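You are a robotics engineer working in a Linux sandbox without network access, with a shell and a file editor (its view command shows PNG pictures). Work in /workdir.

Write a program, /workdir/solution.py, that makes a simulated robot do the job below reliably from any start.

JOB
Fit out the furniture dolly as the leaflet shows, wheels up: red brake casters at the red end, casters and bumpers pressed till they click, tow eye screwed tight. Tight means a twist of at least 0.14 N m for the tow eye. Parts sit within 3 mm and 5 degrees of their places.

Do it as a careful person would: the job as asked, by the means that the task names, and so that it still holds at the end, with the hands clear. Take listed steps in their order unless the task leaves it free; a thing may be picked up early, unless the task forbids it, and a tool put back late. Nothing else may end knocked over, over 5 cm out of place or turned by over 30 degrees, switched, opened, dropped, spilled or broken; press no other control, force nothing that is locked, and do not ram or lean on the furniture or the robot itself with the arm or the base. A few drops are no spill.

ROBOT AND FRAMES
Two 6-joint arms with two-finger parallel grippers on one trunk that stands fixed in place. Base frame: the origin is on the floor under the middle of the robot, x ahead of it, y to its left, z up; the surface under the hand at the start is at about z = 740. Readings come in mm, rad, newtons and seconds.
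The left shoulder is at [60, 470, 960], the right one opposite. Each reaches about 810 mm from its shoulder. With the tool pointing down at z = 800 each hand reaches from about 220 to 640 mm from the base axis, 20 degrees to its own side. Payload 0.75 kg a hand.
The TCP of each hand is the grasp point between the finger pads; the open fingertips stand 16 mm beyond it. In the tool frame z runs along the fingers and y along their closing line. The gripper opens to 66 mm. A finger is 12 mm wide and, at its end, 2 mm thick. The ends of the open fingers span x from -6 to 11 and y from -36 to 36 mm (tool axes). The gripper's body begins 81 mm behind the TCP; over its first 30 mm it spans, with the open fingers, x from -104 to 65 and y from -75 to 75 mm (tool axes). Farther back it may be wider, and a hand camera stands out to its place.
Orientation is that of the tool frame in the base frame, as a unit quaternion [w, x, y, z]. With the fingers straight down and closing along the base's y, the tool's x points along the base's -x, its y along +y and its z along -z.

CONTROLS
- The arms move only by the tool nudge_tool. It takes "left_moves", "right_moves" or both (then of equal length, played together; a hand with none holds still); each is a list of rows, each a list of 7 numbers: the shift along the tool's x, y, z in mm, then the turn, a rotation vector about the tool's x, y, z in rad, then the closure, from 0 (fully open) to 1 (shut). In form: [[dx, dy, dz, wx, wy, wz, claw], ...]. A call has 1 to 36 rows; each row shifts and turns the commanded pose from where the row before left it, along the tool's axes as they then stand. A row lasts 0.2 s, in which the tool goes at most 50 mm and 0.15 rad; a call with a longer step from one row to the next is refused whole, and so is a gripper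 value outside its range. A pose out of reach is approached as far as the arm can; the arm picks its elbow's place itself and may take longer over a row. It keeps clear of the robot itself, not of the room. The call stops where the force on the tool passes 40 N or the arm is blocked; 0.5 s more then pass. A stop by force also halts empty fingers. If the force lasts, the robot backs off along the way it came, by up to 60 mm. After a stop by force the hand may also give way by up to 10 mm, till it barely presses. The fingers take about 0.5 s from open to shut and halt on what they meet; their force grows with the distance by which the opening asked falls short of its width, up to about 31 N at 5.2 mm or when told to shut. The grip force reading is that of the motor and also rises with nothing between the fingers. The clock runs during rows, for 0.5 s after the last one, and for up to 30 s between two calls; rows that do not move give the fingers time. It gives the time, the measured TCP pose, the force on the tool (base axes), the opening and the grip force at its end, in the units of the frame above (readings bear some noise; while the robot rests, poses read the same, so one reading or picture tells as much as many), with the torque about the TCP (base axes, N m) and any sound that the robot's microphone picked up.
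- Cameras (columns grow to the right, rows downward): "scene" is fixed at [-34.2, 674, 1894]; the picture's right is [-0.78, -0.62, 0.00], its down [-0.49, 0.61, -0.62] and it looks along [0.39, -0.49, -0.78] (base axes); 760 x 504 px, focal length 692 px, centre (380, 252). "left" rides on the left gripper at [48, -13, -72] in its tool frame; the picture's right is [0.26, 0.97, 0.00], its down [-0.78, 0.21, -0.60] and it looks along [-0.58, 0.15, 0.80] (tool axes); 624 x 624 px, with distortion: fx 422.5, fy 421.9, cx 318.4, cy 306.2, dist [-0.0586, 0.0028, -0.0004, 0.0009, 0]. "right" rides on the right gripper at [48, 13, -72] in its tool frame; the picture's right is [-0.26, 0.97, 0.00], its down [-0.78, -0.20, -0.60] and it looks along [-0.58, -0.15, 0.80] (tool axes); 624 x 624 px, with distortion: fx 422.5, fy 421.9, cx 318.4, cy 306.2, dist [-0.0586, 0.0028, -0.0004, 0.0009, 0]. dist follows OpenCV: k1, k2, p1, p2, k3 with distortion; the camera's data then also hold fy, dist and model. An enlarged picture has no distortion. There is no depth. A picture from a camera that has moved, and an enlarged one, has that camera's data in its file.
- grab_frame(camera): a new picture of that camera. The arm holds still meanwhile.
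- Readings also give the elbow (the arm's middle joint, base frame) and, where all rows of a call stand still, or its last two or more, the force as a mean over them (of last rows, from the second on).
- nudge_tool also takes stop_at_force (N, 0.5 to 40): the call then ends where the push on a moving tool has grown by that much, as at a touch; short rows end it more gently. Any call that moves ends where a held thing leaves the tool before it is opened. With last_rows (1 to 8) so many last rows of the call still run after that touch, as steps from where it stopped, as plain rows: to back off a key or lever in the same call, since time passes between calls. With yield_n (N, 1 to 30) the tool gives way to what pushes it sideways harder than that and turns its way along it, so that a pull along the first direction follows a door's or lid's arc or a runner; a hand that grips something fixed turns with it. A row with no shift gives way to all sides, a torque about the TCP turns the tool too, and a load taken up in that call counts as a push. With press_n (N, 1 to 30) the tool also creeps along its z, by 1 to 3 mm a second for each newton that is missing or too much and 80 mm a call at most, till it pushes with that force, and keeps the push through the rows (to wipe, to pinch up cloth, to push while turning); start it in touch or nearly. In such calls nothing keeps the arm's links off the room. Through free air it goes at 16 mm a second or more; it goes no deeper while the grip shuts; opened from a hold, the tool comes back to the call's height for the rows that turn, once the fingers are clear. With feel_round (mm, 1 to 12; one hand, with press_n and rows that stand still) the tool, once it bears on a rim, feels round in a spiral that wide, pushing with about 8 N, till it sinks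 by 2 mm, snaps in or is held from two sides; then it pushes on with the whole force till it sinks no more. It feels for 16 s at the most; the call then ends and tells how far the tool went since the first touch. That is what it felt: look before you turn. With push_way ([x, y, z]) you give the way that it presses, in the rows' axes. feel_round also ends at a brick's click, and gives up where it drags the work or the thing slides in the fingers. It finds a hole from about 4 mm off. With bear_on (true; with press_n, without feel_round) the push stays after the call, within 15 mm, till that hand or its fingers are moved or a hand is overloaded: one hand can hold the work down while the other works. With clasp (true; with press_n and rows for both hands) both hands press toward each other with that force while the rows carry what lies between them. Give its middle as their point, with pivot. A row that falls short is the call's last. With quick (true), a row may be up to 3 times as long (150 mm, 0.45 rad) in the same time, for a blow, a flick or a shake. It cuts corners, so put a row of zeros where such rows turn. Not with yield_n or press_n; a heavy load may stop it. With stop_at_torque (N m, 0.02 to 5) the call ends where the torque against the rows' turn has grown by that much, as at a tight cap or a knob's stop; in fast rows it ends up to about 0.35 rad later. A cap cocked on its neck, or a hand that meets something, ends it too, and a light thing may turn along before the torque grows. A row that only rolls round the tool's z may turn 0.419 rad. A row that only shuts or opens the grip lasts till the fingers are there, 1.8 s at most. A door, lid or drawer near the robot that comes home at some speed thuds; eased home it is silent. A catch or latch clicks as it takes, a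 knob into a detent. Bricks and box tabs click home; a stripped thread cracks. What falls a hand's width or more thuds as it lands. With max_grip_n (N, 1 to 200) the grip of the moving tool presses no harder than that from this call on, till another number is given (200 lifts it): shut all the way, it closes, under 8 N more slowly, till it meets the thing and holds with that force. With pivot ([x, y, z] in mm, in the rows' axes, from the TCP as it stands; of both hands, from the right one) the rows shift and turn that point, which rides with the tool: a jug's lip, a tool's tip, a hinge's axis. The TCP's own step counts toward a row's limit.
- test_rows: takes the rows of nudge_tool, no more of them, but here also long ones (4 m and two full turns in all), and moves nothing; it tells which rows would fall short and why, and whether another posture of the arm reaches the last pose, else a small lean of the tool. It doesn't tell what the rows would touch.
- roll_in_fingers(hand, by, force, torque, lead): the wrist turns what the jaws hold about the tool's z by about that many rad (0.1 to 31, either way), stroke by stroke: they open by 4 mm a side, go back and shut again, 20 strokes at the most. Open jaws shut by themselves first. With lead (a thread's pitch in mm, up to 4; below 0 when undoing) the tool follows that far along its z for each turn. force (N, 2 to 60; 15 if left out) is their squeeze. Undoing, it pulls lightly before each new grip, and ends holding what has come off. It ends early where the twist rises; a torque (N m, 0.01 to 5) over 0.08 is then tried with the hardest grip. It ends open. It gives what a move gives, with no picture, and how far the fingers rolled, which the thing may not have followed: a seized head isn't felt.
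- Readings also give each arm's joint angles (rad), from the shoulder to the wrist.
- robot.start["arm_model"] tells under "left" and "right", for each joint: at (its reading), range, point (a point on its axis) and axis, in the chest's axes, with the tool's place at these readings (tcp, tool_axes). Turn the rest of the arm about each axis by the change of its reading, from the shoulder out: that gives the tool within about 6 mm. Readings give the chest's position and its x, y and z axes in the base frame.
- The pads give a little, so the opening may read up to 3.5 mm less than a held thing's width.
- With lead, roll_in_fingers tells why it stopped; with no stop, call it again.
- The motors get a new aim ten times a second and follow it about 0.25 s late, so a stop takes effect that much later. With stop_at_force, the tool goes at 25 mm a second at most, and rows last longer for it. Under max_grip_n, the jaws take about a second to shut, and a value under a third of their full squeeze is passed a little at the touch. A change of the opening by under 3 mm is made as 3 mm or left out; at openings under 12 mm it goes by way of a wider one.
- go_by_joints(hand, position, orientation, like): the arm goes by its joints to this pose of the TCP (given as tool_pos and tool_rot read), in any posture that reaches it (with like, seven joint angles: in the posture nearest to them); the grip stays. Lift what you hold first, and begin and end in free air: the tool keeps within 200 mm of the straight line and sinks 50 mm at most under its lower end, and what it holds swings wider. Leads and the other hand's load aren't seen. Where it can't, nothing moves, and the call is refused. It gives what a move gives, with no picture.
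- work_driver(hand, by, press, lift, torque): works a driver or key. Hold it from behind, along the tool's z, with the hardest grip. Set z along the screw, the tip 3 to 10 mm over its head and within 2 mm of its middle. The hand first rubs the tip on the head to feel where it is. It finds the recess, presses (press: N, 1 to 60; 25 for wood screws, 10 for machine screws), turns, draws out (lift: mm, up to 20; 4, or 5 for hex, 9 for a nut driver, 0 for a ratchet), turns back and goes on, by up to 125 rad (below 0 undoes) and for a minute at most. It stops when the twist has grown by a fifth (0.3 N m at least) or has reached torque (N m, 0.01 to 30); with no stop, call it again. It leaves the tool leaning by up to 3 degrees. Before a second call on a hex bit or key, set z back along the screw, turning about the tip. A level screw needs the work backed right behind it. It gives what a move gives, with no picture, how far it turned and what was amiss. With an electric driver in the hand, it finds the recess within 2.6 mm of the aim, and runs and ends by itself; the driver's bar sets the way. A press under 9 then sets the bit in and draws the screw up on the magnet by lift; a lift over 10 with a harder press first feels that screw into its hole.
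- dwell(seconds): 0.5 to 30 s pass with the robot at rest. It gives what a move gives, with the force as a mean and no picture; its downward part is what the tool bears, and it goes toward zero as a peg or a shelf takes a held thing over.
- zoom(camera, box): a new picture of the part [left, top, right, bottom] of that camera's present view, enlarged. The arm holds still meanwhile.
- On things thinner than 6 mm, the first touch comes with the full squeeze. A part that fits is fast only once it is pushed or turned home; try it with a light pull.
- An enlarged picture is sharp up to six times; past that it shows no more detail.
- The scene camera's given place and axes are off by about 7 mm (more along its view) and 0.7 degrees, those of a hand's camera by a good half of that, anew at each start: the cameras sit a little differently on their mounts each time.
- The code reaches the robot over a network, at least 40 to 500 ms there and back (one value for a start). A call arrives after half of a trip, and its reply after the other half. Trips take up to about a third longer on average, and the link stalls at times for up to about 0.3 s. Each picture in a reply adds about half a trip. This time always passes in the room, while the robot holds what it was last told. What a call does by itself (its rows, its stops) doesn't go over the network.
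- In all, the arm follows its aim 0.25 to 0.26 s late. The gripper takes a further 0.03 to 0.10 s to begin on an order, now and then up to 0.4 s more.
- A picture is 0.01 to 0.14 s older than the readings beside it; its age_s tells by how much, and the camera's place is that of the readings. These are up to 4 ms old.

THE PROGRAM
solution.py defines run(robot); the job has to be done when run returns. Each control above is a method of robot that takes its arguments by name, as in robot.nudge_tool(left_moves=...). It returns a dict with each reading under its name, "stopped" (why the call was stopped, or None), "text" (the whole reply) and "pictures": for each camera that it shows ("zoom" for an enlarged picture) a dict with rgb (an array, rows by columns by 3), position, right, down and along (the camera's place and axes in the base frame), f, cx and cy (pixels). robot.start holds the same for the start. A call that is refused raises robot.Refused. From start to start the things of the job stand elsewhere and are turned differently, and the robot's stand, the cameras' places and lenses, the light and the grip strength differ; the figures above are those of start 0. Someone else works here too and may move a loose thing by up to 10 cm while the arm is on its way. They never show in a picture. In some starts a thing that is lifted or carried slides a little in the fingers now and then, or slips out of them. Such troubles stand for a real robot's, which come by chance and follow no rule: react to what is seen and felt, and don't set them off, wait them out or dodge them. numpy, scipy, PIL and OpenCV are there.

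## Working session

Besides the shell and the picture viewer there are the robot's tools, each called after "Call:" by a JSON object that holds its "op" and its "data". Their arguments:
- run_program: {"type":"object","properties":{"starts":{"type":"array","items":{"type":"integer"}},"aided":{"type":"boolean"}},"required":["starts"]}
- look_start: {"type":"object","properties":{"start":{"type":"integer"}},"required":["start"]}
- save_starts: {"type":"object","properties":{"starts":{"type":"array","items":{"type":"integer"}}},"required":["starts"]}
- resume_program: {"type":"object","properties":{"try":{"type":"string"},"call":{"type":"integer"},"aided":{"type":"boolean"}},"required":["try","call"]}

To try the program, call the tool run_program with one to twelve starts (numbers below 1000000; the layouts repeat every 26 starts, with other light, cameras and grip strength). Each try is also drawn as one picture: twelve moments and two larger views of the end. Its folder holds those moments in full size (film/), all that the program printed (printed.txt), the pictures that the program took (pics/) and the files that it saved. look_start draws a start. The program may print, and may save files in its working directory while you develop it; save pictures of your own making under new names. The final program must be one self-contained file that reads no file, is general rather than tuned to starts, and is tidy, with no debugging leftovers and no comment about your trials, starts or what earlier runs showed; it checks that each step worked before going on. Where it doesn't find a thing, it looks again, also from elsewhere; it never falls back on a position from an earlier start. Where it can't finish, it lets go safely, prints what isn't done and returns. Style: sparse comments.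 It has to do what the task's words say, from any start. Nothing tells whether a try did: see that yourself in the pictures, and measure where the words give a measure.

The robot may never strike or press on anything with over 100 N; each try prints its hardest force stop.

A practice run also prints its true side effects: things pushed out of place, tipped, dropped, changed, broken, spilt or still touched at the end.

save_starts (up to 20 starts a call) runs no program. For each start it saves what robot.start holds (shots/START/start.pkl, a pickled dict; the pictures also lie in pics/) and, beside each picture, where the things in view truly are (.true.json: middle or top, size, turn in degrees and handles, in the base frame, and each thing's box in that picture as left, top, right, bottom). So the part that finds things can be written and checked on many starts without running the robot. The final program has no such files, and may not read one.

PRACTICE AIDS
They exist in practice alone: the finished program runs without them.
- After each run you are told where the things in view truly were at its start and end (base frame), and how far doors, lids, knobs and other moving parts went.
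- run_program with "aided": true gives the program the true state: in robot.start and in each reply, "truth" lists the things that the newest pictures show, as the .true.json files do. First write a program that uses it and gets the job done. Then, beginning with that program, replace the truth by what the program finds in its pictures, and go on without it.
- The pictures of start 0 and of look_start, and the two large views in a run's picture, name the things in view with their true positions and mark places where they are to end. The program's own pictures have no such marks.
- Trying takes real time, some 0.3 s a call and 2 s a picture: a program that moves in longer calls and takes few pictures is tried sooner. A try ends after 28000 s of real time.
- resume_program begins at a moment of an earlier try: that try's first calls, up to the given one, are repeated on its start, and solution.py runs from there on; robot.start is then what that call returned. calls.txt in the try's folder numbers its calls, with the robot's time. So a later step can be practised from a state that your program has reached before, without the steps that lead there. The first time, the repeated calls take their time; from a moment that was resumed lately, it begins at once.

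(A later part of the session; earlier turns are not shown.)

Call:
{"op": "run_program", "data": {"starts": [12,1,9,3,2,7], "aided": true}}

```text
start 12: the program ran to its end; ended at 1636 s after 670 calls; force stops 0; side effects: none; picture: runs/015_start12/film.png
truly, at the start (base frame, mm): dolly frame middle [458.0, 9.0, 760.0], turned -89.0 degrees; caster bushing middle [617.0, 281.0, 759.0], turned 86.0 degrees; caster bushing middle [304.0, 23.0, 759.0], turned 29.0 degrees; caster bushing middle [621.0, 172.0, 759.0], turned 42.0 degrees; caster bushing middle [331.0, 312.0, 759.0], turned 151.0 degrees; plain caster middle [456.0, -202.0, 784.0], turned 4.0 degrees; plain caster middle [371.0, -307.0, 756.0], turned 25.0 degrees; brake caster middle [546.0, -196.0, 784.0], turned 4.0 degrees; brake caster middle [531.0, -322.0, 754.0], turned 82.0 degrees; end bumper middle [309.0, 214.0, 753.0], turned -92.0 degrees; end bumper middle [301.0, -229.0, 753.0], turned -11.0 degrees; tow eye middle [526.0, 272.0, 789.0], turned -80.0 degrees; caster wheel middle [468.0, -201.0, 817.0], turned to 0.0 degrees (shut 0.0, open 360.0); caster wheel middle [368.0, -272.0, 753.0], turned to 7.0 degrees (shut 0.0, open 360.0); bushing block middle [472.0, 263.0, 757.0], turned -80.0 degrees; caster wheel middle [548.0, -196.0, 817.0], turned to 0.0 degrees (shut 0.0, open 360.0)
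truly, at the end (base frame, mm): dolly frame middle [366.0, 11.0, 760.0], turned -89.0 degrees; caster bushing middle [617.0, 281.0, 759.0], turned 86.0 degrees; caster bushing middle [363.0, 353.0, 759.0], turned 31.0 degrees; caster bushing middle [621.0, 172.0, 759.0], turned 42.0 degrees; caster bushing middle [331.0, 312.0, 759.0], turned 151.0 degrees; plain caster middle [456.0, -202.0, 784.0], turned 4.0 degrees; plain caster middle [371.0, -307.0, 756.0], turned 25.0 degrees; brake caster middle [546.0, -196.0, 784.0], turned 4.0 degrees; brake caster middle [531.0, -322.0, 754.0], turned 82.0 degrees; end bumper middle [363.0, 163.0, 775.0], turned -88.0 degrees; end bumper middle [369.0, -141.0, 775.0], turned -89.0 degrees; worn brake middle [330.0, -525.0, 756.0], turned 90.0 degrees; caster wheel middle [368.0, -272.0, 753.0], turned to 7.0 degrees (shut 0.0, open 360.0); tension knob middle [330.0, -620.0, 752.0], turned 90.0 degrees; scrap tray middle [480.0, -422.0, 754.0], turned -90.0 degrees; film dispenser stand middle [455.0, -575.0, 817.0], turned -90.0 degrees
truly, parts that move: caster wheel turns from 0 (shut) to 360 (open) degrees: 0 at the start, 0 to 0 on the way, 0 at the end; caster wheel turns from 0 (shut) to 360 (open) degrees: 7 at the start, 7 to 7 on the way, 7 at the end; caster wheel turns from 0 (shut) to 360 (open) degrees: 0 at the start, 0 to 0 on the way, 0 at the end; caster wheel turns from 0 (shut) to 360 (open) degrees: 7 at the start, 0 to 7 on the way, 7 at the end; caster wheel turns from 0 (shut) to 360 (open) degrees: -0 at the start, -0 to -0 on the way, -0 at the end
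Not done: the tow eye; a bushing at the plain end; a bushing at the plain end; a bushing at the red end; a bushing at the red end; a plain caster at the plain end; a plain caster at the plain end; a brake caster at the red end; a brake caster at the red end

start 1: the program ran to its end; ended at 999 s after 577 calls; force stops 0; side effects: none; picture: runs/015_start1/film.png
truly, at the start (base frame, mm): dolly frame middle [481.0, 1.0, 760.0], turned 10.0 degrees; caster bushing middle [616.0, 180.0, 759.0], turned -80.0 degrees; caster bushing middle [701.0, 321.0, 759.0], turned 19.0 degrees; caster bushing middle [358.0, 324.0, 759.0], turned -5.0 degrees; caster bushing middle [366.0, 223.0, 759.0], turned 41.0 degrees; plain caster middle [487.0, -229.0, 784.0], turned -17.0 degrees; plain caster middle [466.0, -296.0, 784.0], turned -17.0 degrees; brake caster middle [572.0, -256.0, 784.0], turned -17.0 degrees; brake caster middle [551.0, -323.0, 784.0], turned -17.0 degrees; end bumper middle [304.0, 235.0, 753.0], turned -4.0 degrees; end bumper middle [385.0, -223.0, 753.0], turned 170.0 degrees; tow eye middle [541.0, 286.0, 789.0], turned -90.0 degrees; caster wheel middle [498.0, -233.0, 817.0], turned to -0.0 degrees (shut 0.0, open 360.0); caster wheel middle [477.0, -299.0, 817.0], turned to -0.0 degrees (shut 0.0, open 360.0); bushing block middle [486.0, 287.0, 757.0], turned -90.0 degrees; caster wheel middle [574.0, -257.0, 817.0], turned to 0.0 degrees (shut 0.0, open 360.0)
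truly, at the end (base frame, mm): dolly frame middle [370.0, -40.0, 760.0], turned -13.0 degrees; caster bushing middle [229.0, -92.0, 772.0], turned 0.0 degrees; caster bushing middle [267.0, 69.0, 772.0], turned 111.0 degrees; caster bushing middle [473.0, -149.0, 772.0], turned -140.0 degrees; caster bushing middle [510.0, 12.0, 772.0], turned -70.0 degrees; plain caster middle [268.0, 71.0, 801.0], turned 65.0 degrees; plain caster middle [230.0, -90.0, 801.0], turned 67.0 degrees; brake caster middle [518.0, 21.0, 801.0], turned 46.0 degrees; brake caster middle [481.0, -140.0, 801.0], turned 47.0 degrees; end bumper middle [222.0, -6.0, 775.0], turned -13.0 degrees; end bumper middle [518.0, -74.0, 775.0], turned -13.0 degrees; tow eye middle [352.0, -120.0, 796.0], turned 12.0 degrees; worn brake middle [330.0, -525.0, 756.0], turned 90.0 degrees; tension knob middle [330.0, -620.0, 752.0], turned 90.0 degrees; scrap tray middle [480.0, -422.0, 754.0], turned -90.0 degrees; film dispenser stand middle [455.0, -575.0, 817.0], turned -90.0 degrees
truly, parts that move: caster wheel turns from 0 (shut) to 360 (open) degrees: -0 at the start, -0 to -0 on the way, -0 at the end; caster wheel turns from 0 (shut) to 360 (open) degrees: -0 at the start, -0 to -0 on the way, -0 at the end; caster wheel turns from 0 (shut) to 360 (open) degrees: 0 at the start, 0 to 0 on the way, 0 at the end; caster wheel turns from 0 (shut) to 360 (open) degrees: -0 at the start, -0 to 0.3 on the way, 0 at the end; caster wheel turns from 0 (shut) to 360 (open) degrees: 0 at the start, 0 to 0 on the way, 0 at the end; caster wheel turns from 0 (shut) to 360 (open) degrees: -0 at the start, -0 to -0 on the way, -0 at the end; caster wheel turns from 0 (shut) to 360 (open) degrees: 0 at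 the start, 0 to 0 on the way, 0 at the end; caster wheel turns from 0 (shut) to 360 (open) degrees: 0 at the start, 0 to 0 on the way, 0 at the end
The dolly is fitted out.

start 9: the program ran to its end; ended at 594 s after 288 calls; force stops 0; side effects: none; picture: runs/015_start9/film.png
truly, at the start (base frame, mm): dolly frame middle [542.0, 29.0, 760.0], turned -11.0 degrees; caster bushing middle [681.0, 403.0, 759.0], turned 39.0 degrees; caster bushing middle [500.0, 246.0, 759.0], turned 62.0 degrees; caster bushing middle [679.0, 236.0, 759.0], turned -13.0 degrees; caster bushing middle [366.0, 380.0, 759.0], turned -26.0 degrees; plain caster middle [441.0, -190.0, 784.0], turned 4.0 degrees; plain caster middle [446.0, -260.0, 784.0], turned 4.0 degrees; brake caster middle [531.0, -184.0, 784.0], turned 4.0 degrees; brake caster middle [535.0, -254.0, 784.0], turned 4.0 degrees; end bumper middle [353.0, 296.0, 753.0], turned 124.0 degrees; end bumper middle [356.0, -174.0, 753.0], turned 1.0 degrees; tow eye middle [602.0, 331.0, 789.0], turned -88.0 degrees; caster wheel middle [453.0, -190.0, 817.0], turned to -0.0 degrees (shut 0.0, open 360.0); caster wheel middle [458.0, -259.0, 817.0], turned to -0.0 degrees (shut 0.0, open 360.0); caster wheel middle [533.0, -184.0, 817.0], turned to 0.0 degrees (shut 0.0, open 360.0); caster block middle [481.0, -223.0, 757.0], turned -86.0 degrees
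truly, at the end (base frame, mm): dolly frame middle [439.0, 103.0, 760.0], turned 3.0 degrees; caster bushing middle [681.0, 403.0, 759.0], turned 39.0 degrees; caster bushing middle [500.0, 246.0, 759.0], turned 62.0 degrees; caster bushing middle [679.0, 236.0, 759.0], turned -13.0 degrees; caster bushing middle [366.0, 380.0, 759.0], turned -26.0 degrees; plain caster middle [441.0, -190.0, 784.0], turned 4.0 degrees; plain caster middle [446.0, -260.0, 784.0], turned 4.0 degrees; brake caster middle [531.0, -184.0, 784.0], turned 4.0 degrees; brake caster middle [535.0, -254.0, 784.0], turned 4.0 degrees; end bumper middle [287.0, 95.0, 775.0], turned 3.0 degrees; end bumper middle [591.0, 112.0, 775.0], turned 3.0 degrees; tow eye middle [442.0, 22.0, 789.0], turned 41.0 degrees; worn brake middle [380.0, -475.0, 756.0], turned 90.0 degrees; tension knob middle [380.0, -570.0, 752.0], turned 90.0 degrees; caster wheel middle [458.0, -259.0, 817.0], turned to -0.0 degrees (shut 0.0, open 360.0); top hub middle [380.0, -660.0, 756.0], turned 90.0 degrees
truly, parts that move: caster wheel turns from 0 (shut) to 360 (open) degrees: -0 at the start, -0 to -0 on the way, -0 at the end; caster wheel turns from 0 (shut) to 360 (open) degrees: -0 at the start, -0 to -0 on the way, -0 at the end; caster wheel turns from 0 (shut) to 360 (open) degrees: 0 at the start, 0 to 0 on the way, 0 at the end; caster wheel turns from 0 (shut) to 360 (open) degrees: -0 at the start, -0 to -0 on the way, -0 at the end; caster wheel turns from 0 (shut) to 360 (open) degrees: 0 at the start, 0 to 0 on the way, 0 at the end
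Not done: the tow eye; a bushing at the plain end; a bushing at the plain end; a bushing at the red end; a bushing at the red end; a plain caster at the plain end; a plain caster at the plain end; a brake caster at the red end; a brake caster at the red end

start 3: the program ran to its end; ended at 1913 s after 1037 calls; force stops 4, the hardest at 43 N; side effects: none; picture: runs/015_start3/film.png
truly, at the start (base frame, mm): dolly frame middle [550.0, 127.0, 760.0], turned -83.0 degrees; caster bushing middle [330.0, 296.0, 759.0], turned 49.0 degrees; caster bushing middle [333.0, 104.0, 759.0], turned -39.0 degrees; caster bushing middle [627.0, 439.0, 764.0], turned 91.0 degrees; caster bushing middle [410.0, 350.0, 759.0], turned -2.0 degrees; plain caster middle [504.0, -146.0, 784.0], turned -3.0 degrees; plain caster middle [500.0, -216.0, 784.0], turned -3.0 degrees; brake caster middle [593.0, -151.0, 784.0], turned -3.0 degrees; brake caster middle [590.0, -221.0, 784.0], turned -3.0 degrees; end bumper middle [377.0, 440.0, 753.0], turned -83.0 degrees; end bumper middle [367.0, -113.0, 753.0], turned -95.0 degrees; tow eye middle [599.0, 375.0, 789.0], turned -95.0 degrees; caster wheel middle [516.0, -147.0, 817.0], turned to -0.0 degrees (shut 0.0, open 360.0); caster wheel middle [512.0, -217.0, 817.0], turned to -0.0 degrees (shut 0.0, open 360.0); bushing block middle [545.0, 380.0, 757.0], turned -95.0 degrees; caster wheel middle [595.0, -151.0, 817.0], turned to 0.0 degrees (shut 0.0, open 360.0)
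truly, at the end (base frame, mm): dolly frame middle [428.0, 69.0, 760.0], turned -89.0 degrees; caster bushing middle [632.0, 300.0, 751.0], turned 175.0 degrees; caster bushing middle [701.0, -9.0, 751.0], turned -75.0 degrees; caster bushing middle [510.0, 195.0, 772.0], turned 151.0 degrees; caster bushing middle [512.0, -56.0, 772.0], turned 71.0 degrees; plain caster middle [504.0, -146.0, 784.0], turned -3.0 degrees; plain caster middle [500.0, -216.0, 784.0], turned -3.0 degrees; brake caster middle [593.0, -151.0, 784.0], turned -3.0 degrees; brake caster middle [590.0, -221.0, 784.0], turned -3.0 degrees; end bumper middle [427.0, 221.0, 775.0], turned -90.0 degrees; end bumper middle [430.0, -83.0, 775.0], turned -89.0 degrees; tow eye middle [346.0, 68.0, 796.0], turned 17.0 degrees; worn brake middle [380.0, -425.0, 756.0], turned 90.0 degrees; tension knob middle [380.0, -520.0, 752.0], turned 90.0 degrees; top hub middle [380.0, -610.0, 756.0], turned 90.0 degrees; film dispenser stand middle [505.0, -475.0, 817.0], turned -90.0 degrees
truly, parts that move: caster wheel turns from 0 (shut) to 360 (open) degrees: -0 at the start, -0 to -0 on the way, -0 at the end; caster wheel turns from 0 (shut) to 360 (open) degrees: -0 at the start, -0 to -0 on the way, -0 at the end; caster wheel turns from 0 (shut) to 360 (open) degrees: 0 at the start, 0 to 0 on the way, 0 at the end; caster wheel turns from 0 (shut) to 360 (open) degrees: -0 at the start, -0 to -0 on the way, -0 at the end; caster wheel turns from 0 (shut) to 360 (open) degrees: 0 at the start, 0 to 0 on the way, 0 at the end
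Not done: a bushing at the plain end; a bushing at the red end; a plain caster at the plain end; a plain caster at the plain end; a brake caster at the red end; a brake caster at the red end

start 2: the program ran to its end; ended at 1275 s after 679 calls; force stops 0; side effects: none; picture: runs/015_start2/film.png
truly, at the start (base frame, mm): dolly frame middle [422.0, 86.0, 760.0], turned -177.0 degrees; caster bushing middle [437.0, 366.0, 759.0], turned -158.0 degrees; caster bushing middle [648.0, 304.0, 759.0], turned -112.0 degrees; caster bushing middle [649.0, 238.0, 759.0], turned 66.0 degrees; caster bushing middle [384.0, -74.0, 759.0], turned 34.0 degrees; plain caster middle [414.0, -226.0, 784.0], turned 6.0 degrees; plain caster middle [421.0, -296.0, 784.0], turned 6.0 degrees; brake caster middle [525.0, -120.0, 754.0], turned 28.0 degrees; brake caster middle [546.0, -297.0, 755.0], turned 109.0 degrees; end bumper middle [351.0, 333.0, 753.0], turned 40.0 degrees; end bumper middle [353.0, -138.0, 753.0], turned -93.0 degrees; tow eye middle [545.0, 284.0, 789.0], turned -90.0 degrees; caster wheel middle [425.0, -225.0, 817.0], turned to 0.0 degrees (shut 0.0, open 360.0); caster wheel middle [433.0, -295.0, 817.0], turned to -0.0 degrees (shut 0.0, open 360.0); caster wheel middle [542.0, -148.0, 754.0], turned to -0.0 degrees (shut 0.0, open 360.0); caster block middle [455.0, -257.0, 757.0], turned -84.0 degrees
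truly, at the end (base frame, mm): dolly frame middle [433.0, 81.0, 760.0], turned -177.0 degrees; caster bushing middle [562.0, 5.0, 772.0], turned 52.0 degrees; caster bushing middle [554.0, 169.0, 772.0], turned -105.0 degrees; caster bushing middle [304.0, 158.0, 772.0], turned -176.0 degrees; caster bushing middle [312.0, -7.0, 772.0], turned 39.0 degrees; plain caster middle [560.0, 3.0, 801.0], turned -137.0 degrees; plain caster middle [554.0, 167.0, 801.0], turned -77.0 degrees; brake caster middle [303.0, 0.0, 801.0], turned 141.0 degrees; end bumper middle [585.0, 89.0, 775.0], turned 2.0 degrees; end bumper middle [281.0, 74.0, 775.0], turned 3.0 degrees; tow eye middle [430.0, 164.0, 796.0], turned 24.0 degrees; worn brake middle [330.0, -525.0, 756.0], turned 90.0 degrees; tension knob middle [330.0, -620.0, 752.0], turned 90.0 degrees; scrap tray middle [480.0, -422.0, 754.0], turned -90.0 degrees; film dispenser stand middle [455.0, -575.0, 817.0], turned -90.0 degrees; caster block middle [451.0, -256.0, 757.0], turned -82.0 degrees
truly, parts that move: caster wheel turns from 0 (shut) to 360 (open) degrees: 0 at the start, 0 to 0 on the way, -0 at the end; caster wheel turns from 0 (shut) to 360 (open) degrees: -0 at the start, -0 to -0 on the way, -0 at the end; caster wheel turns from 0 (shut) to 360 (open) degrees: -0 at the start, -0 to -0 on the way, -0 at the end; caster wheel turns from 0 (shut) to 360 (open) degrees: 0 at the start, 0 to 73 on the way, 73 at the end; caster wheel turns from 0 (shut) to 360 (open) degrees: -0 at the start, -0 to -0 on the way, -0 at the end; caster wheel turns from 0 (shut) to 360 (open) degrees: -0 at the start, -0 to -0 on the way, -0 at the end; caster wheel turns from 0 (shut) to 360 (open) degrees: 0 at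 the start, 0 to 0 on the way, 0 at the end; caster wheel turns from 0 (shut) to 360 (open) degrees: -0 at the start, -0 to -0 on the way, -0 at the end
The dolly is fitted out.

start 7: the program ran to its end; ended at 1302 s after 703 calls; force stops 0; side effects: none; picture: runs/015_start7/film.png
truly, at the start (base frame, mm): dolly frame middle [530.0, 39.0, 760.0], turned 179.0 degrees; caster bushing middle [293.0, 388.0, 759.0], turned -110.0 degrees; caster bushing middle [431.0, 225.0, 759.0], turned -10.0 degrees; caster bushing middle [537.0, 228.0, 759.0], turned 63.0 degrees; caster bushing middle [296.0, 177.0, 759.0], turned -143.0 degrees; plain caster middle [451.0, -139.0, 784.0], turned 4.0 degrees; plain caster middle [466.0, -240.0, 784.0], turned 41.0 degrees; brake caster middle [644.0, -162.0, 754.0], turned -41.0 degrees; brake caster middle [544.0, -254.0, 755.0], turned 71.0 degrees; end bumper middle [338.0, 267.0, 753.0], turned -27.0 degrees; end bumper middle [367.0, -255.0, 753.0], turned 174.0 degrees; tow eye middle [558.0, 317.0, 789.0], turned -92.0 degrees; caster wheel middle [463.0, -138.0, 817.0], turned to -0.0 degrees (shut 0.0, open 360.0); caster wheel middle [474.0, -235.0, 817.0], turned to -0.1 degrees (shut 0.0, open 360.0); bushing block middle [503.0, 319.0, 757.0], turned -92.0 degrees; caster block middle [491.0, -171.0, 757.0], turned -86.0 degrees
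truly, at the end (base frame, mm): dolly frame middle [408.0, 26.0, 760.0], turned 177.0 degrees; caster bushing middle [278.0, -49.0, 772.0], turned -36.0 degrees; caster bushing middle [538.0, 101.0, 772.0], turned 122.0 degrees; caster bushing middle [528.0, -64.0, 772.0], turned 70.0 degrees; caster bushing middle [288.0, 116.0, 772.0], turned -47.0 degrees; plain caster middle [538.0, 104.0, 801.0], turned 96.0 degrees; plain caster middle [526.0, -65.0, 801.0], turned -144.0 degrees; brake caster middle [277.0, 121.0, 801.0], turned 158.0 degrees; brake caster middle [284.0, -60.0, 801.0], turned -64.0 degrees; end bumper middle [257.0, 35.0, 775.0], turned 177.0 degrees; end bumper middle [560.0, 17.0, 775.0], turned 176.0 degrees; tow eye middle [414.0, 109.0, 796.0], turned 6.0 degrees; worn brake middle [330.0, -475.0, 756.0], turned 90.0 degrees; tension knob middle [330.0, -570.0, 752.0], turned 90.0 degrees; film dispenser stand middle [455.0, -525.0, 817.0], turned -90.0 degrees; scrap tray middle [480.0, -372.0, 754.0], turned -90.0 degrees
truly, parts that move: caster wheel turns from 0 (shut) to 360 (open) degrees: -0 at the start, -0 to -0 on the way, -0 at the end; caster wheel turns from 0 (shut) to 360 (open) degrees: -0.1 at the start, -0.1 to -0.1 on the way, -0.1 at the end; caster wheel turns from 0 (shut) to 360 (open) degrees: -0 at the start, -0 to 12.1 on the way, 12.1 at the end; caster wheel turns from 0 (shut) to 360 (open) degrees: -0 at the start, -0 to -0 on the way, -0 at the end; caster wheel turns from 0 (shut) to 360 (open) degrees: 6.7 at the start, 6.7 to 6.7 on the way, 6.7 at the end; caster wheel turns from 0 (shut) to 360 (open) degrees: -0 at the start, -0 to -0 on the way, -0 at the end; caster wheel turns from 0 (shut) to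 360 (open) degrees: -0.1 at the start, -0.1 to -0.1 on the way, -0.1 at the end; caster wheel turns from 0 (shut) to 360 (open) degrees: 0 at the start, 0 to 0 on the way, 0 at the end
The dolly is fitted out.
```

```bash
cd /workdir; cp solution.py /tmp/sol_015.py; cp -r src /tmp/src_015; cut -c1-170 runs/015_start9/trace.txt | grep -v "^ *[0-9]* *[0-9]* *\. [^e]" | awk '/=== fill eye/{f=1} f' | sed -n 1,125p
```

```text
 133  272  === fill eye cpu 56
 133  272  cheapest seat[0, -82] = (2.5 eye(599,337,34|92/0))
 133  272  take eye(599,337,34|92/0) True
 133  272   first  = (2.5 left grip-0)
 135  277   . eye 0.91/191 moved [ 0.   1.2 -0. ] 1deg true[4, -7, 0]/0
 135  277   . eye 0.91/187 moved [ 0.   0.  -0.1] 0deg true[4, -7, 0]/0
 135  277   first  = (2.5 left grip-0)
 137  280   . eye 0.84/350 moved [-0.1 -1.  -0.3] 1deg true[4, -6, 0]/0
 142  286   trim 4 [ 1.2  0.9 -0.6] -> [ 2.1 -0.2  3.7]
 143  288   grip [33.1]
 145  289   . eye 0.64/304 moved [3.4 0.8 1.9] 2deg true[4, -7, 2]/0
 145  289   . eye 0.54/307 moved [-1.3  2.2  1.2] 11deg true[5, -8, 2]/0
 145  289   . eye 0.64/185 moved [3.5 0.6 5.1] 17deg true[8, -6, -1]/0
 145  289  next left = (2.2 goal (441,26,41|-157/0) None)
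 145  289  screw_in L (441,26,41|-157/0) seat[0, -82]
 145  289   approach L (441,26,41|-167/0) 17.0
 147  294    . eye 0.51/310 moved [-0.1  0.5 -1.3] 2deg true[3, -5, 4]/2
 147  294    . eye 0.61/316 moved [ 0.8 -2.1 -1.4] 11deg true[3, -5, 3]/2
 147  294    . eye 0.61/315 moved [ 0.3  0.  -0.5] 6deg true[3, -5, 3]/2
 149  297   . eye 0.66/297 moved [ 0.3 -0.6  2.3] 4deg true[4, -5, 0]/2
 149  297   . eye 0.65/297 moved [ 1.1 -2.8  1.7] 5deg true[3, -4, 0]/2
 149  297   . eye 0.65/301 moved [ 0.4 -0.7  2.6] 4deg true[3, -4, 0]/2
 155  304   trim 6 [-1.1 -0.5 -3.7] -> [-0.5  0.2 -0.4]
 156  305   lower to 13.4 f0: [-2.8 -0.4  7.7] 1.8deg F [ 15.5 -17.5  -1.8] open 31.7
 157  306   lower to 5.0 f0: [-1.  -1.9  8.1] 1.4deg F [ 13.9 -17.1  -0.7] open 31.7
 158  308   lower to 2.5 f0: [-1.3 -3.7  7.1] 1.1deg F [ 1.  -3.9  7.8] open 31.3
 159  308   . eye 0.34/294 moved [1.1 1.4 1.5] 3deg true[4, -5, 2]/11
 161  310   . eye 0.37/293 moved [ 2.2  2.6 -0.2] 6deg true[4, -6, 4]/12
 161  310   . eye 0.61/193 moved [-6.6  8.8  2.4] 37deg true[10, -4, 4]/12
 168  318   trim 6 [ 0.3  1.4 -1.8] -> [ 1.8 -2.9  3.4]
 169  318   . eye 0.48/299 moved [ 0.5 -0.8  1.3] 2deg true[5, -3, 2]/11
 174  324   trim 5 [ 1.1 -2.2  2. ] -> [ 0.2  0.1 -1.7]
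 175  325   lower to 14.7 f0: [ 0.9 -0.6 12.8] 4.5deg F [-11.   13.4   0.1] open 31.3
 176  326   lower to 8.8 f0: [ 1.  -0.5  9.6] 5.0deg F [ 13.7 -16.7  -1.8] open 31.3
 177  328   lower to 5.6 f0: [0.3 0.5 9.5] 4.4deg F [-13.8  15.7  -0.3] open 31.3
 178  329   lower to 3.0 f0: [1.  0.1 9.3] 4.5deg F [-13.9  15.2   4.4] open 31.3
 179  330   lower to 0.3 f0: [ 0.7 -1.1  8.6] 4.6deg F [-0.7  0.   8.2] open 31.3
 180  330   . eye 0.38/295 moved [-0.3  0.6  1.1] 2deg true[4, -3, 2]/13
 183  343   tighten L eye(441,26,48|-121/0) seat[0, -82]
 184  343     . eye 0.32/284 moved [ 1.4 -3.1 -2.1] 88deg true[0, -1, -8]/101
 184  343    see_eye_in L eye(441,26,48|-121/0) seat[0, -82] = None
 184  343   !! Trouble tighten the eye does not come tight
 184  343  empty_hands 
 186  346  === fill eye cpu 59
 188  350  . eye 0.77/99 moved [ -3.5 -10.6  -0. ] 42deg true[2, -5, 0]/101
 188  350  . eye 0.77/96 moved [-14.   11.8   0. ] 44deg true[3, -4, 0]/101
 188  350  scene_views 
 194  362  scene_views = 
 196  371  . eye 0.71/126 moved [ -0.4 -46.6   0. ] 148deg true[2, 7, 0]/101
 196  371  . eye 0.77/111 moved [-15.   11.9  -0.2] 43deg true[3, -6, 1]/101
 208  403  . eye 0.53/42 moved [ 15.6 -16.   -0.1] 44deg true[-66, -232, 41]/101
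 212  411  . eye 0.77/70 moved [-11.3  -7.3   0.5] 45deg true[1, -6, 0]/101
 214  415  . eye 0.51/130 moved [ 4.3 -0.1 -0.1] 58deg true[-3, -4, -6]/101
 214  415  . eye 0.58/109 moved [ -5.  -12.2  -0.1] 45deg true[3, -6, 1]/101
 216  418  . eye 0.57/47 moved [19.6 -7.3 -0.5] 13deg true[-398, -103, 42]/101
 216  418  . eye 0.53/54 moved [21.4 17.8  0.1] 16deg true[-395, -218, 41]/101
 224  437  . eye 0.80/102 moved [-12.9  -9.4   0.4] 45deg true[2, -6, 0]/101
 226  440  . eye 0.51/201 moved [ 1.6 -3.2 -0.1] 5deg true[1, 0, -6]/101
 226  440  . eye 0.71/147 moved [-10.4 -13.8  -0.3] 47deg true[3, -5, 1]/101
 226  440  . eye 0.73/144 moved [-11.4  10.4   0.1] 44deg true[2, -5, 1]/101
 228  444  . eye 0.52/22 moved [46.1 11.3  0.2] 90deg true[-458, -134, 41]/101
 235  462  . eye 0.54/9 moved [-14.   -1.9   0.1] 44deg true[-98, 239, 41]/101
 245  484  . eye 0.54/20 moved [  8.4 -38.    0. ] 120deg true[-40, 422, 41]/101
 247  487   first  = (inf left grip-0)
 247  487  cheapest seat[0, -82] = (inf eye(433,40,51|-152/100))
 247  487  shift_frame seat[0, -82] inf
 247  487    first  = (inf left grip-0)
 247  487   cheapest seat[0, -82] = (inf eye(424,41,51|-159/100))
 247  487    first  = (inf left grip-0)
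 247  487   cheapest seat[0, -82] = (inf eye(424,86,51|-159/100))
 247  487    first  = (inf left grip-0)
 247  487   cheapest seat[0, -82] = (inf eye(448,70,51|-152/100))
 247  487    first  = (inf left grip-0)
 247  487   cheapest seat[0, -82] = (inf eye(401,58,51|-166/100))
 247  487  shift_frame = False
 247  487  take eye(433,40,51|-152/100) True
 247  487   first  = (inf left grip-0)
 249  495   . eye 0.80/140 moved [-3.1 -2.2 -0.2] 14deg true[3, -6, 1]/101
 249  495   . eye 0.81/148 moved [ 0.2  0.  -0.3] 1deg true[3, -5, 1]/101
 249  495   . eye 0.76/156 moved [ -3.6 -11.4  -0.3] 43deg true[3, -6, 1]/101
 249  495   . eye 0.79/152 moved [-15.6  12.6  -0.2] 42deg true[3, -6, 1]/101
 249  495   first  = (inf left grip-0)
 249  495  !! Trouble take the eye cannot be reached
 249  495  empty_hands 
 251  499  === fill eye cpu 89
 251  499   first  = (inf left grip-0)
 251  499  cheapest seat[0, -82] = (inf eye(430,38,51|-139/102))
 251  499  shift_frame seat[0, -82] inf
 251  499    first  = (inf left grip-0)
 251  499   cheapest seat[0, -82] = (inf eye(421,39,51|-146/102))
 251  499    first  = (inf left grip-0)
 251  499   cheapest seat[0, -82] = (inf eye(421,84,51|-146/102))
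 251  499    first  = (inf left grip-0)
 251  499   cheapest seat[0, -82] = (inf eye(445,68,51|-139/102))
 251  499    first  = (inf left grip-0)
 251  499   cheapest seat[0, -82] = (inf eye(398,57,51|-153/102))
 251  499  shift_frame = False
 251  499  take eye(430,38,51|-139/102) True
 251  499   first  = (inf left grip-0)
 254  516   . eye 0.84/148 moved [ 0.5 -0.5  0.1] 2deg true[3, -5, 1]/101
 254  516   . eye 0.83/144 moved [ 0.1 -0.1  0. ] 1deg true[3, -5, 1]/101
 254  516   . eye 0.75/141 moved [ -3.8 -10.8  -0.2] 41deg true[3, -5, 1]/101
 254  516   . eye 0.78/142 moved [-14.8  12.6  -0.1] 42deg true[3, -5, 1]/101
 254  516   first  = (inf left grip-0)
 254  516  !! Trouble take the eye cannot be reached
 254  516  empty_hands 
 256  520  === fill eye cpu 93
 256  520   first  = (inf left grip-0)
 256  520  cheapest seat[0, -82] = (inf eye(430,38,51|-140/102))
 256  520  shift_frame seat[0, -82] inf
 256  520    first  = (inf left grip-0)
 256  520   cheapest seat[0, -82] = (inf eye(422,39,51|-147/102))
 256  520    first  = (inf left grip-0)
 256  520   cheapest seat[0, -82] = (inf eye(422,84,51|-147/102))
 256  520    first  = (inf left grip-0)
 256  520   cheapest seat[0, -82] = (inf eye(445,68,51|-140/102))
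 256  520    first  = (inf left grip-0)
 256  520   cheapest seat[0, -82] = (inf eye(398,56,51|-154/102))
 256  520  shift_frame = False
 256  520  take eye(430,38,51|-140/102) True
 256  520   first  = (inf left grip-0)
 258  524   . eye 0.83/138 moved [-0.   0.6  0. ] 0deg true[3, -5, 1]/101
 258  524   . eye 0.82/132 moved [ 0.  -0.   0.1] 0deg true[3, -5, 1]/101
 258  524   . eye 0.75/138 moved [ -4.5 -10.8   0. ] 43deg true[3, -6, 0]/101
 258  524   . eye 0.78/138 moved [-14.5  13.    0. ] 43deg true[3, -6, 0]/101
```

View /workdir/runs/015_start2/film.png

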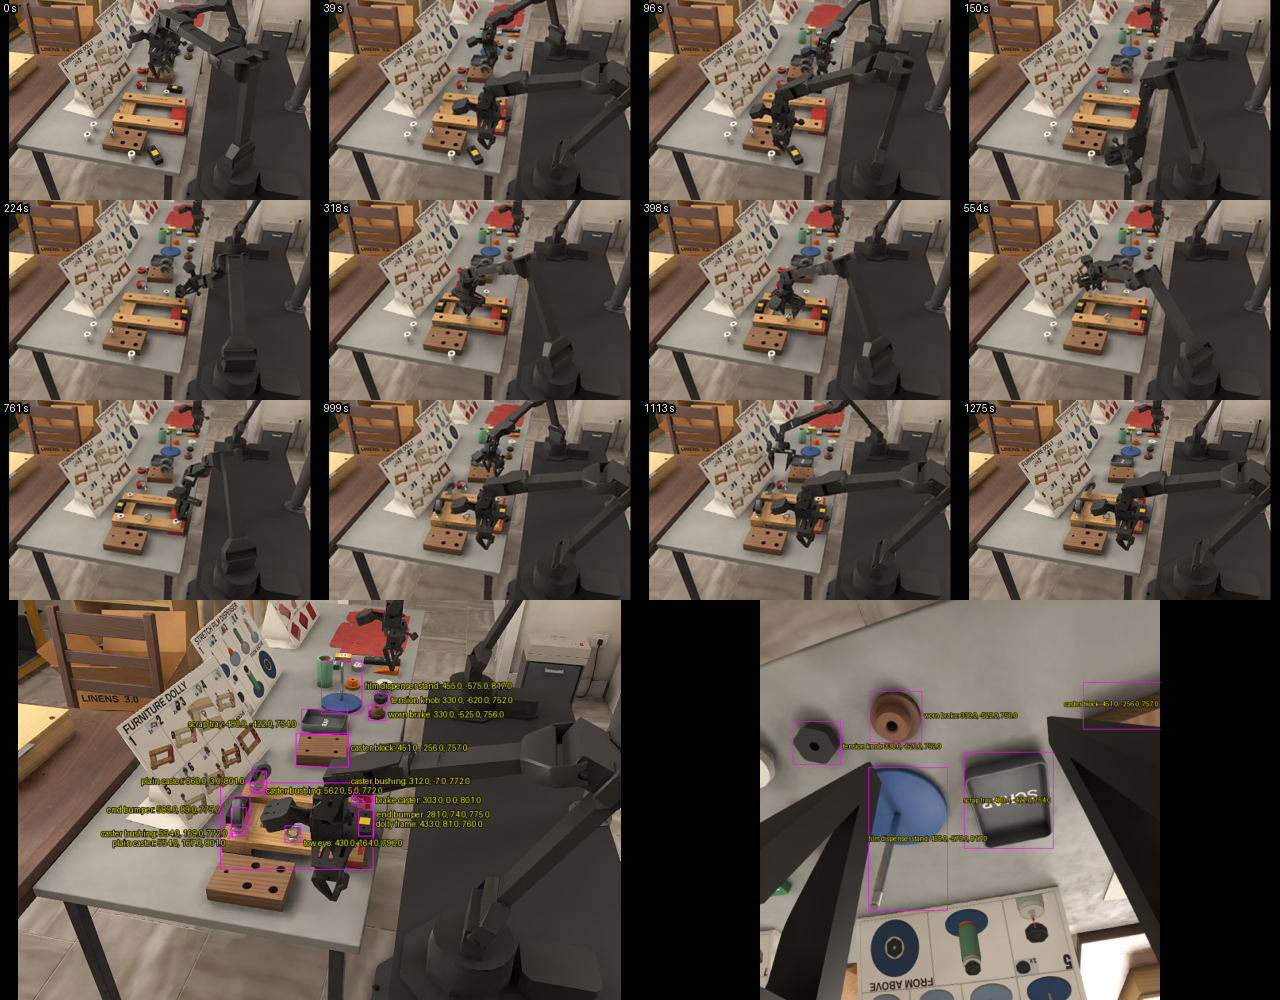

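```bash
cd /workdir; wc -l src/*; ls runs | tail -20
```

```text
   159 src/a_geom.py
   258 src/b_model.py
    87 src/c_parts.py
   167 src/d_arm.py
   203 src/e_body.py
   202 src/f_search.py
   236 src/g_world.py
   356 src/h_plan.py
   303 src/i_eyes.py
   379 src/j_hands.py
   158 src/k_job.py
  2508 total
012_start2
012_start3
012_start4
012_start5
012_start6
012_start7
012_start8
012_start9
013_start1
013_start12
014_start1
014_start12
014_start3
014_start9
015_start1
015_start12
015_start2
015_start3
015_start7
015_start9
```

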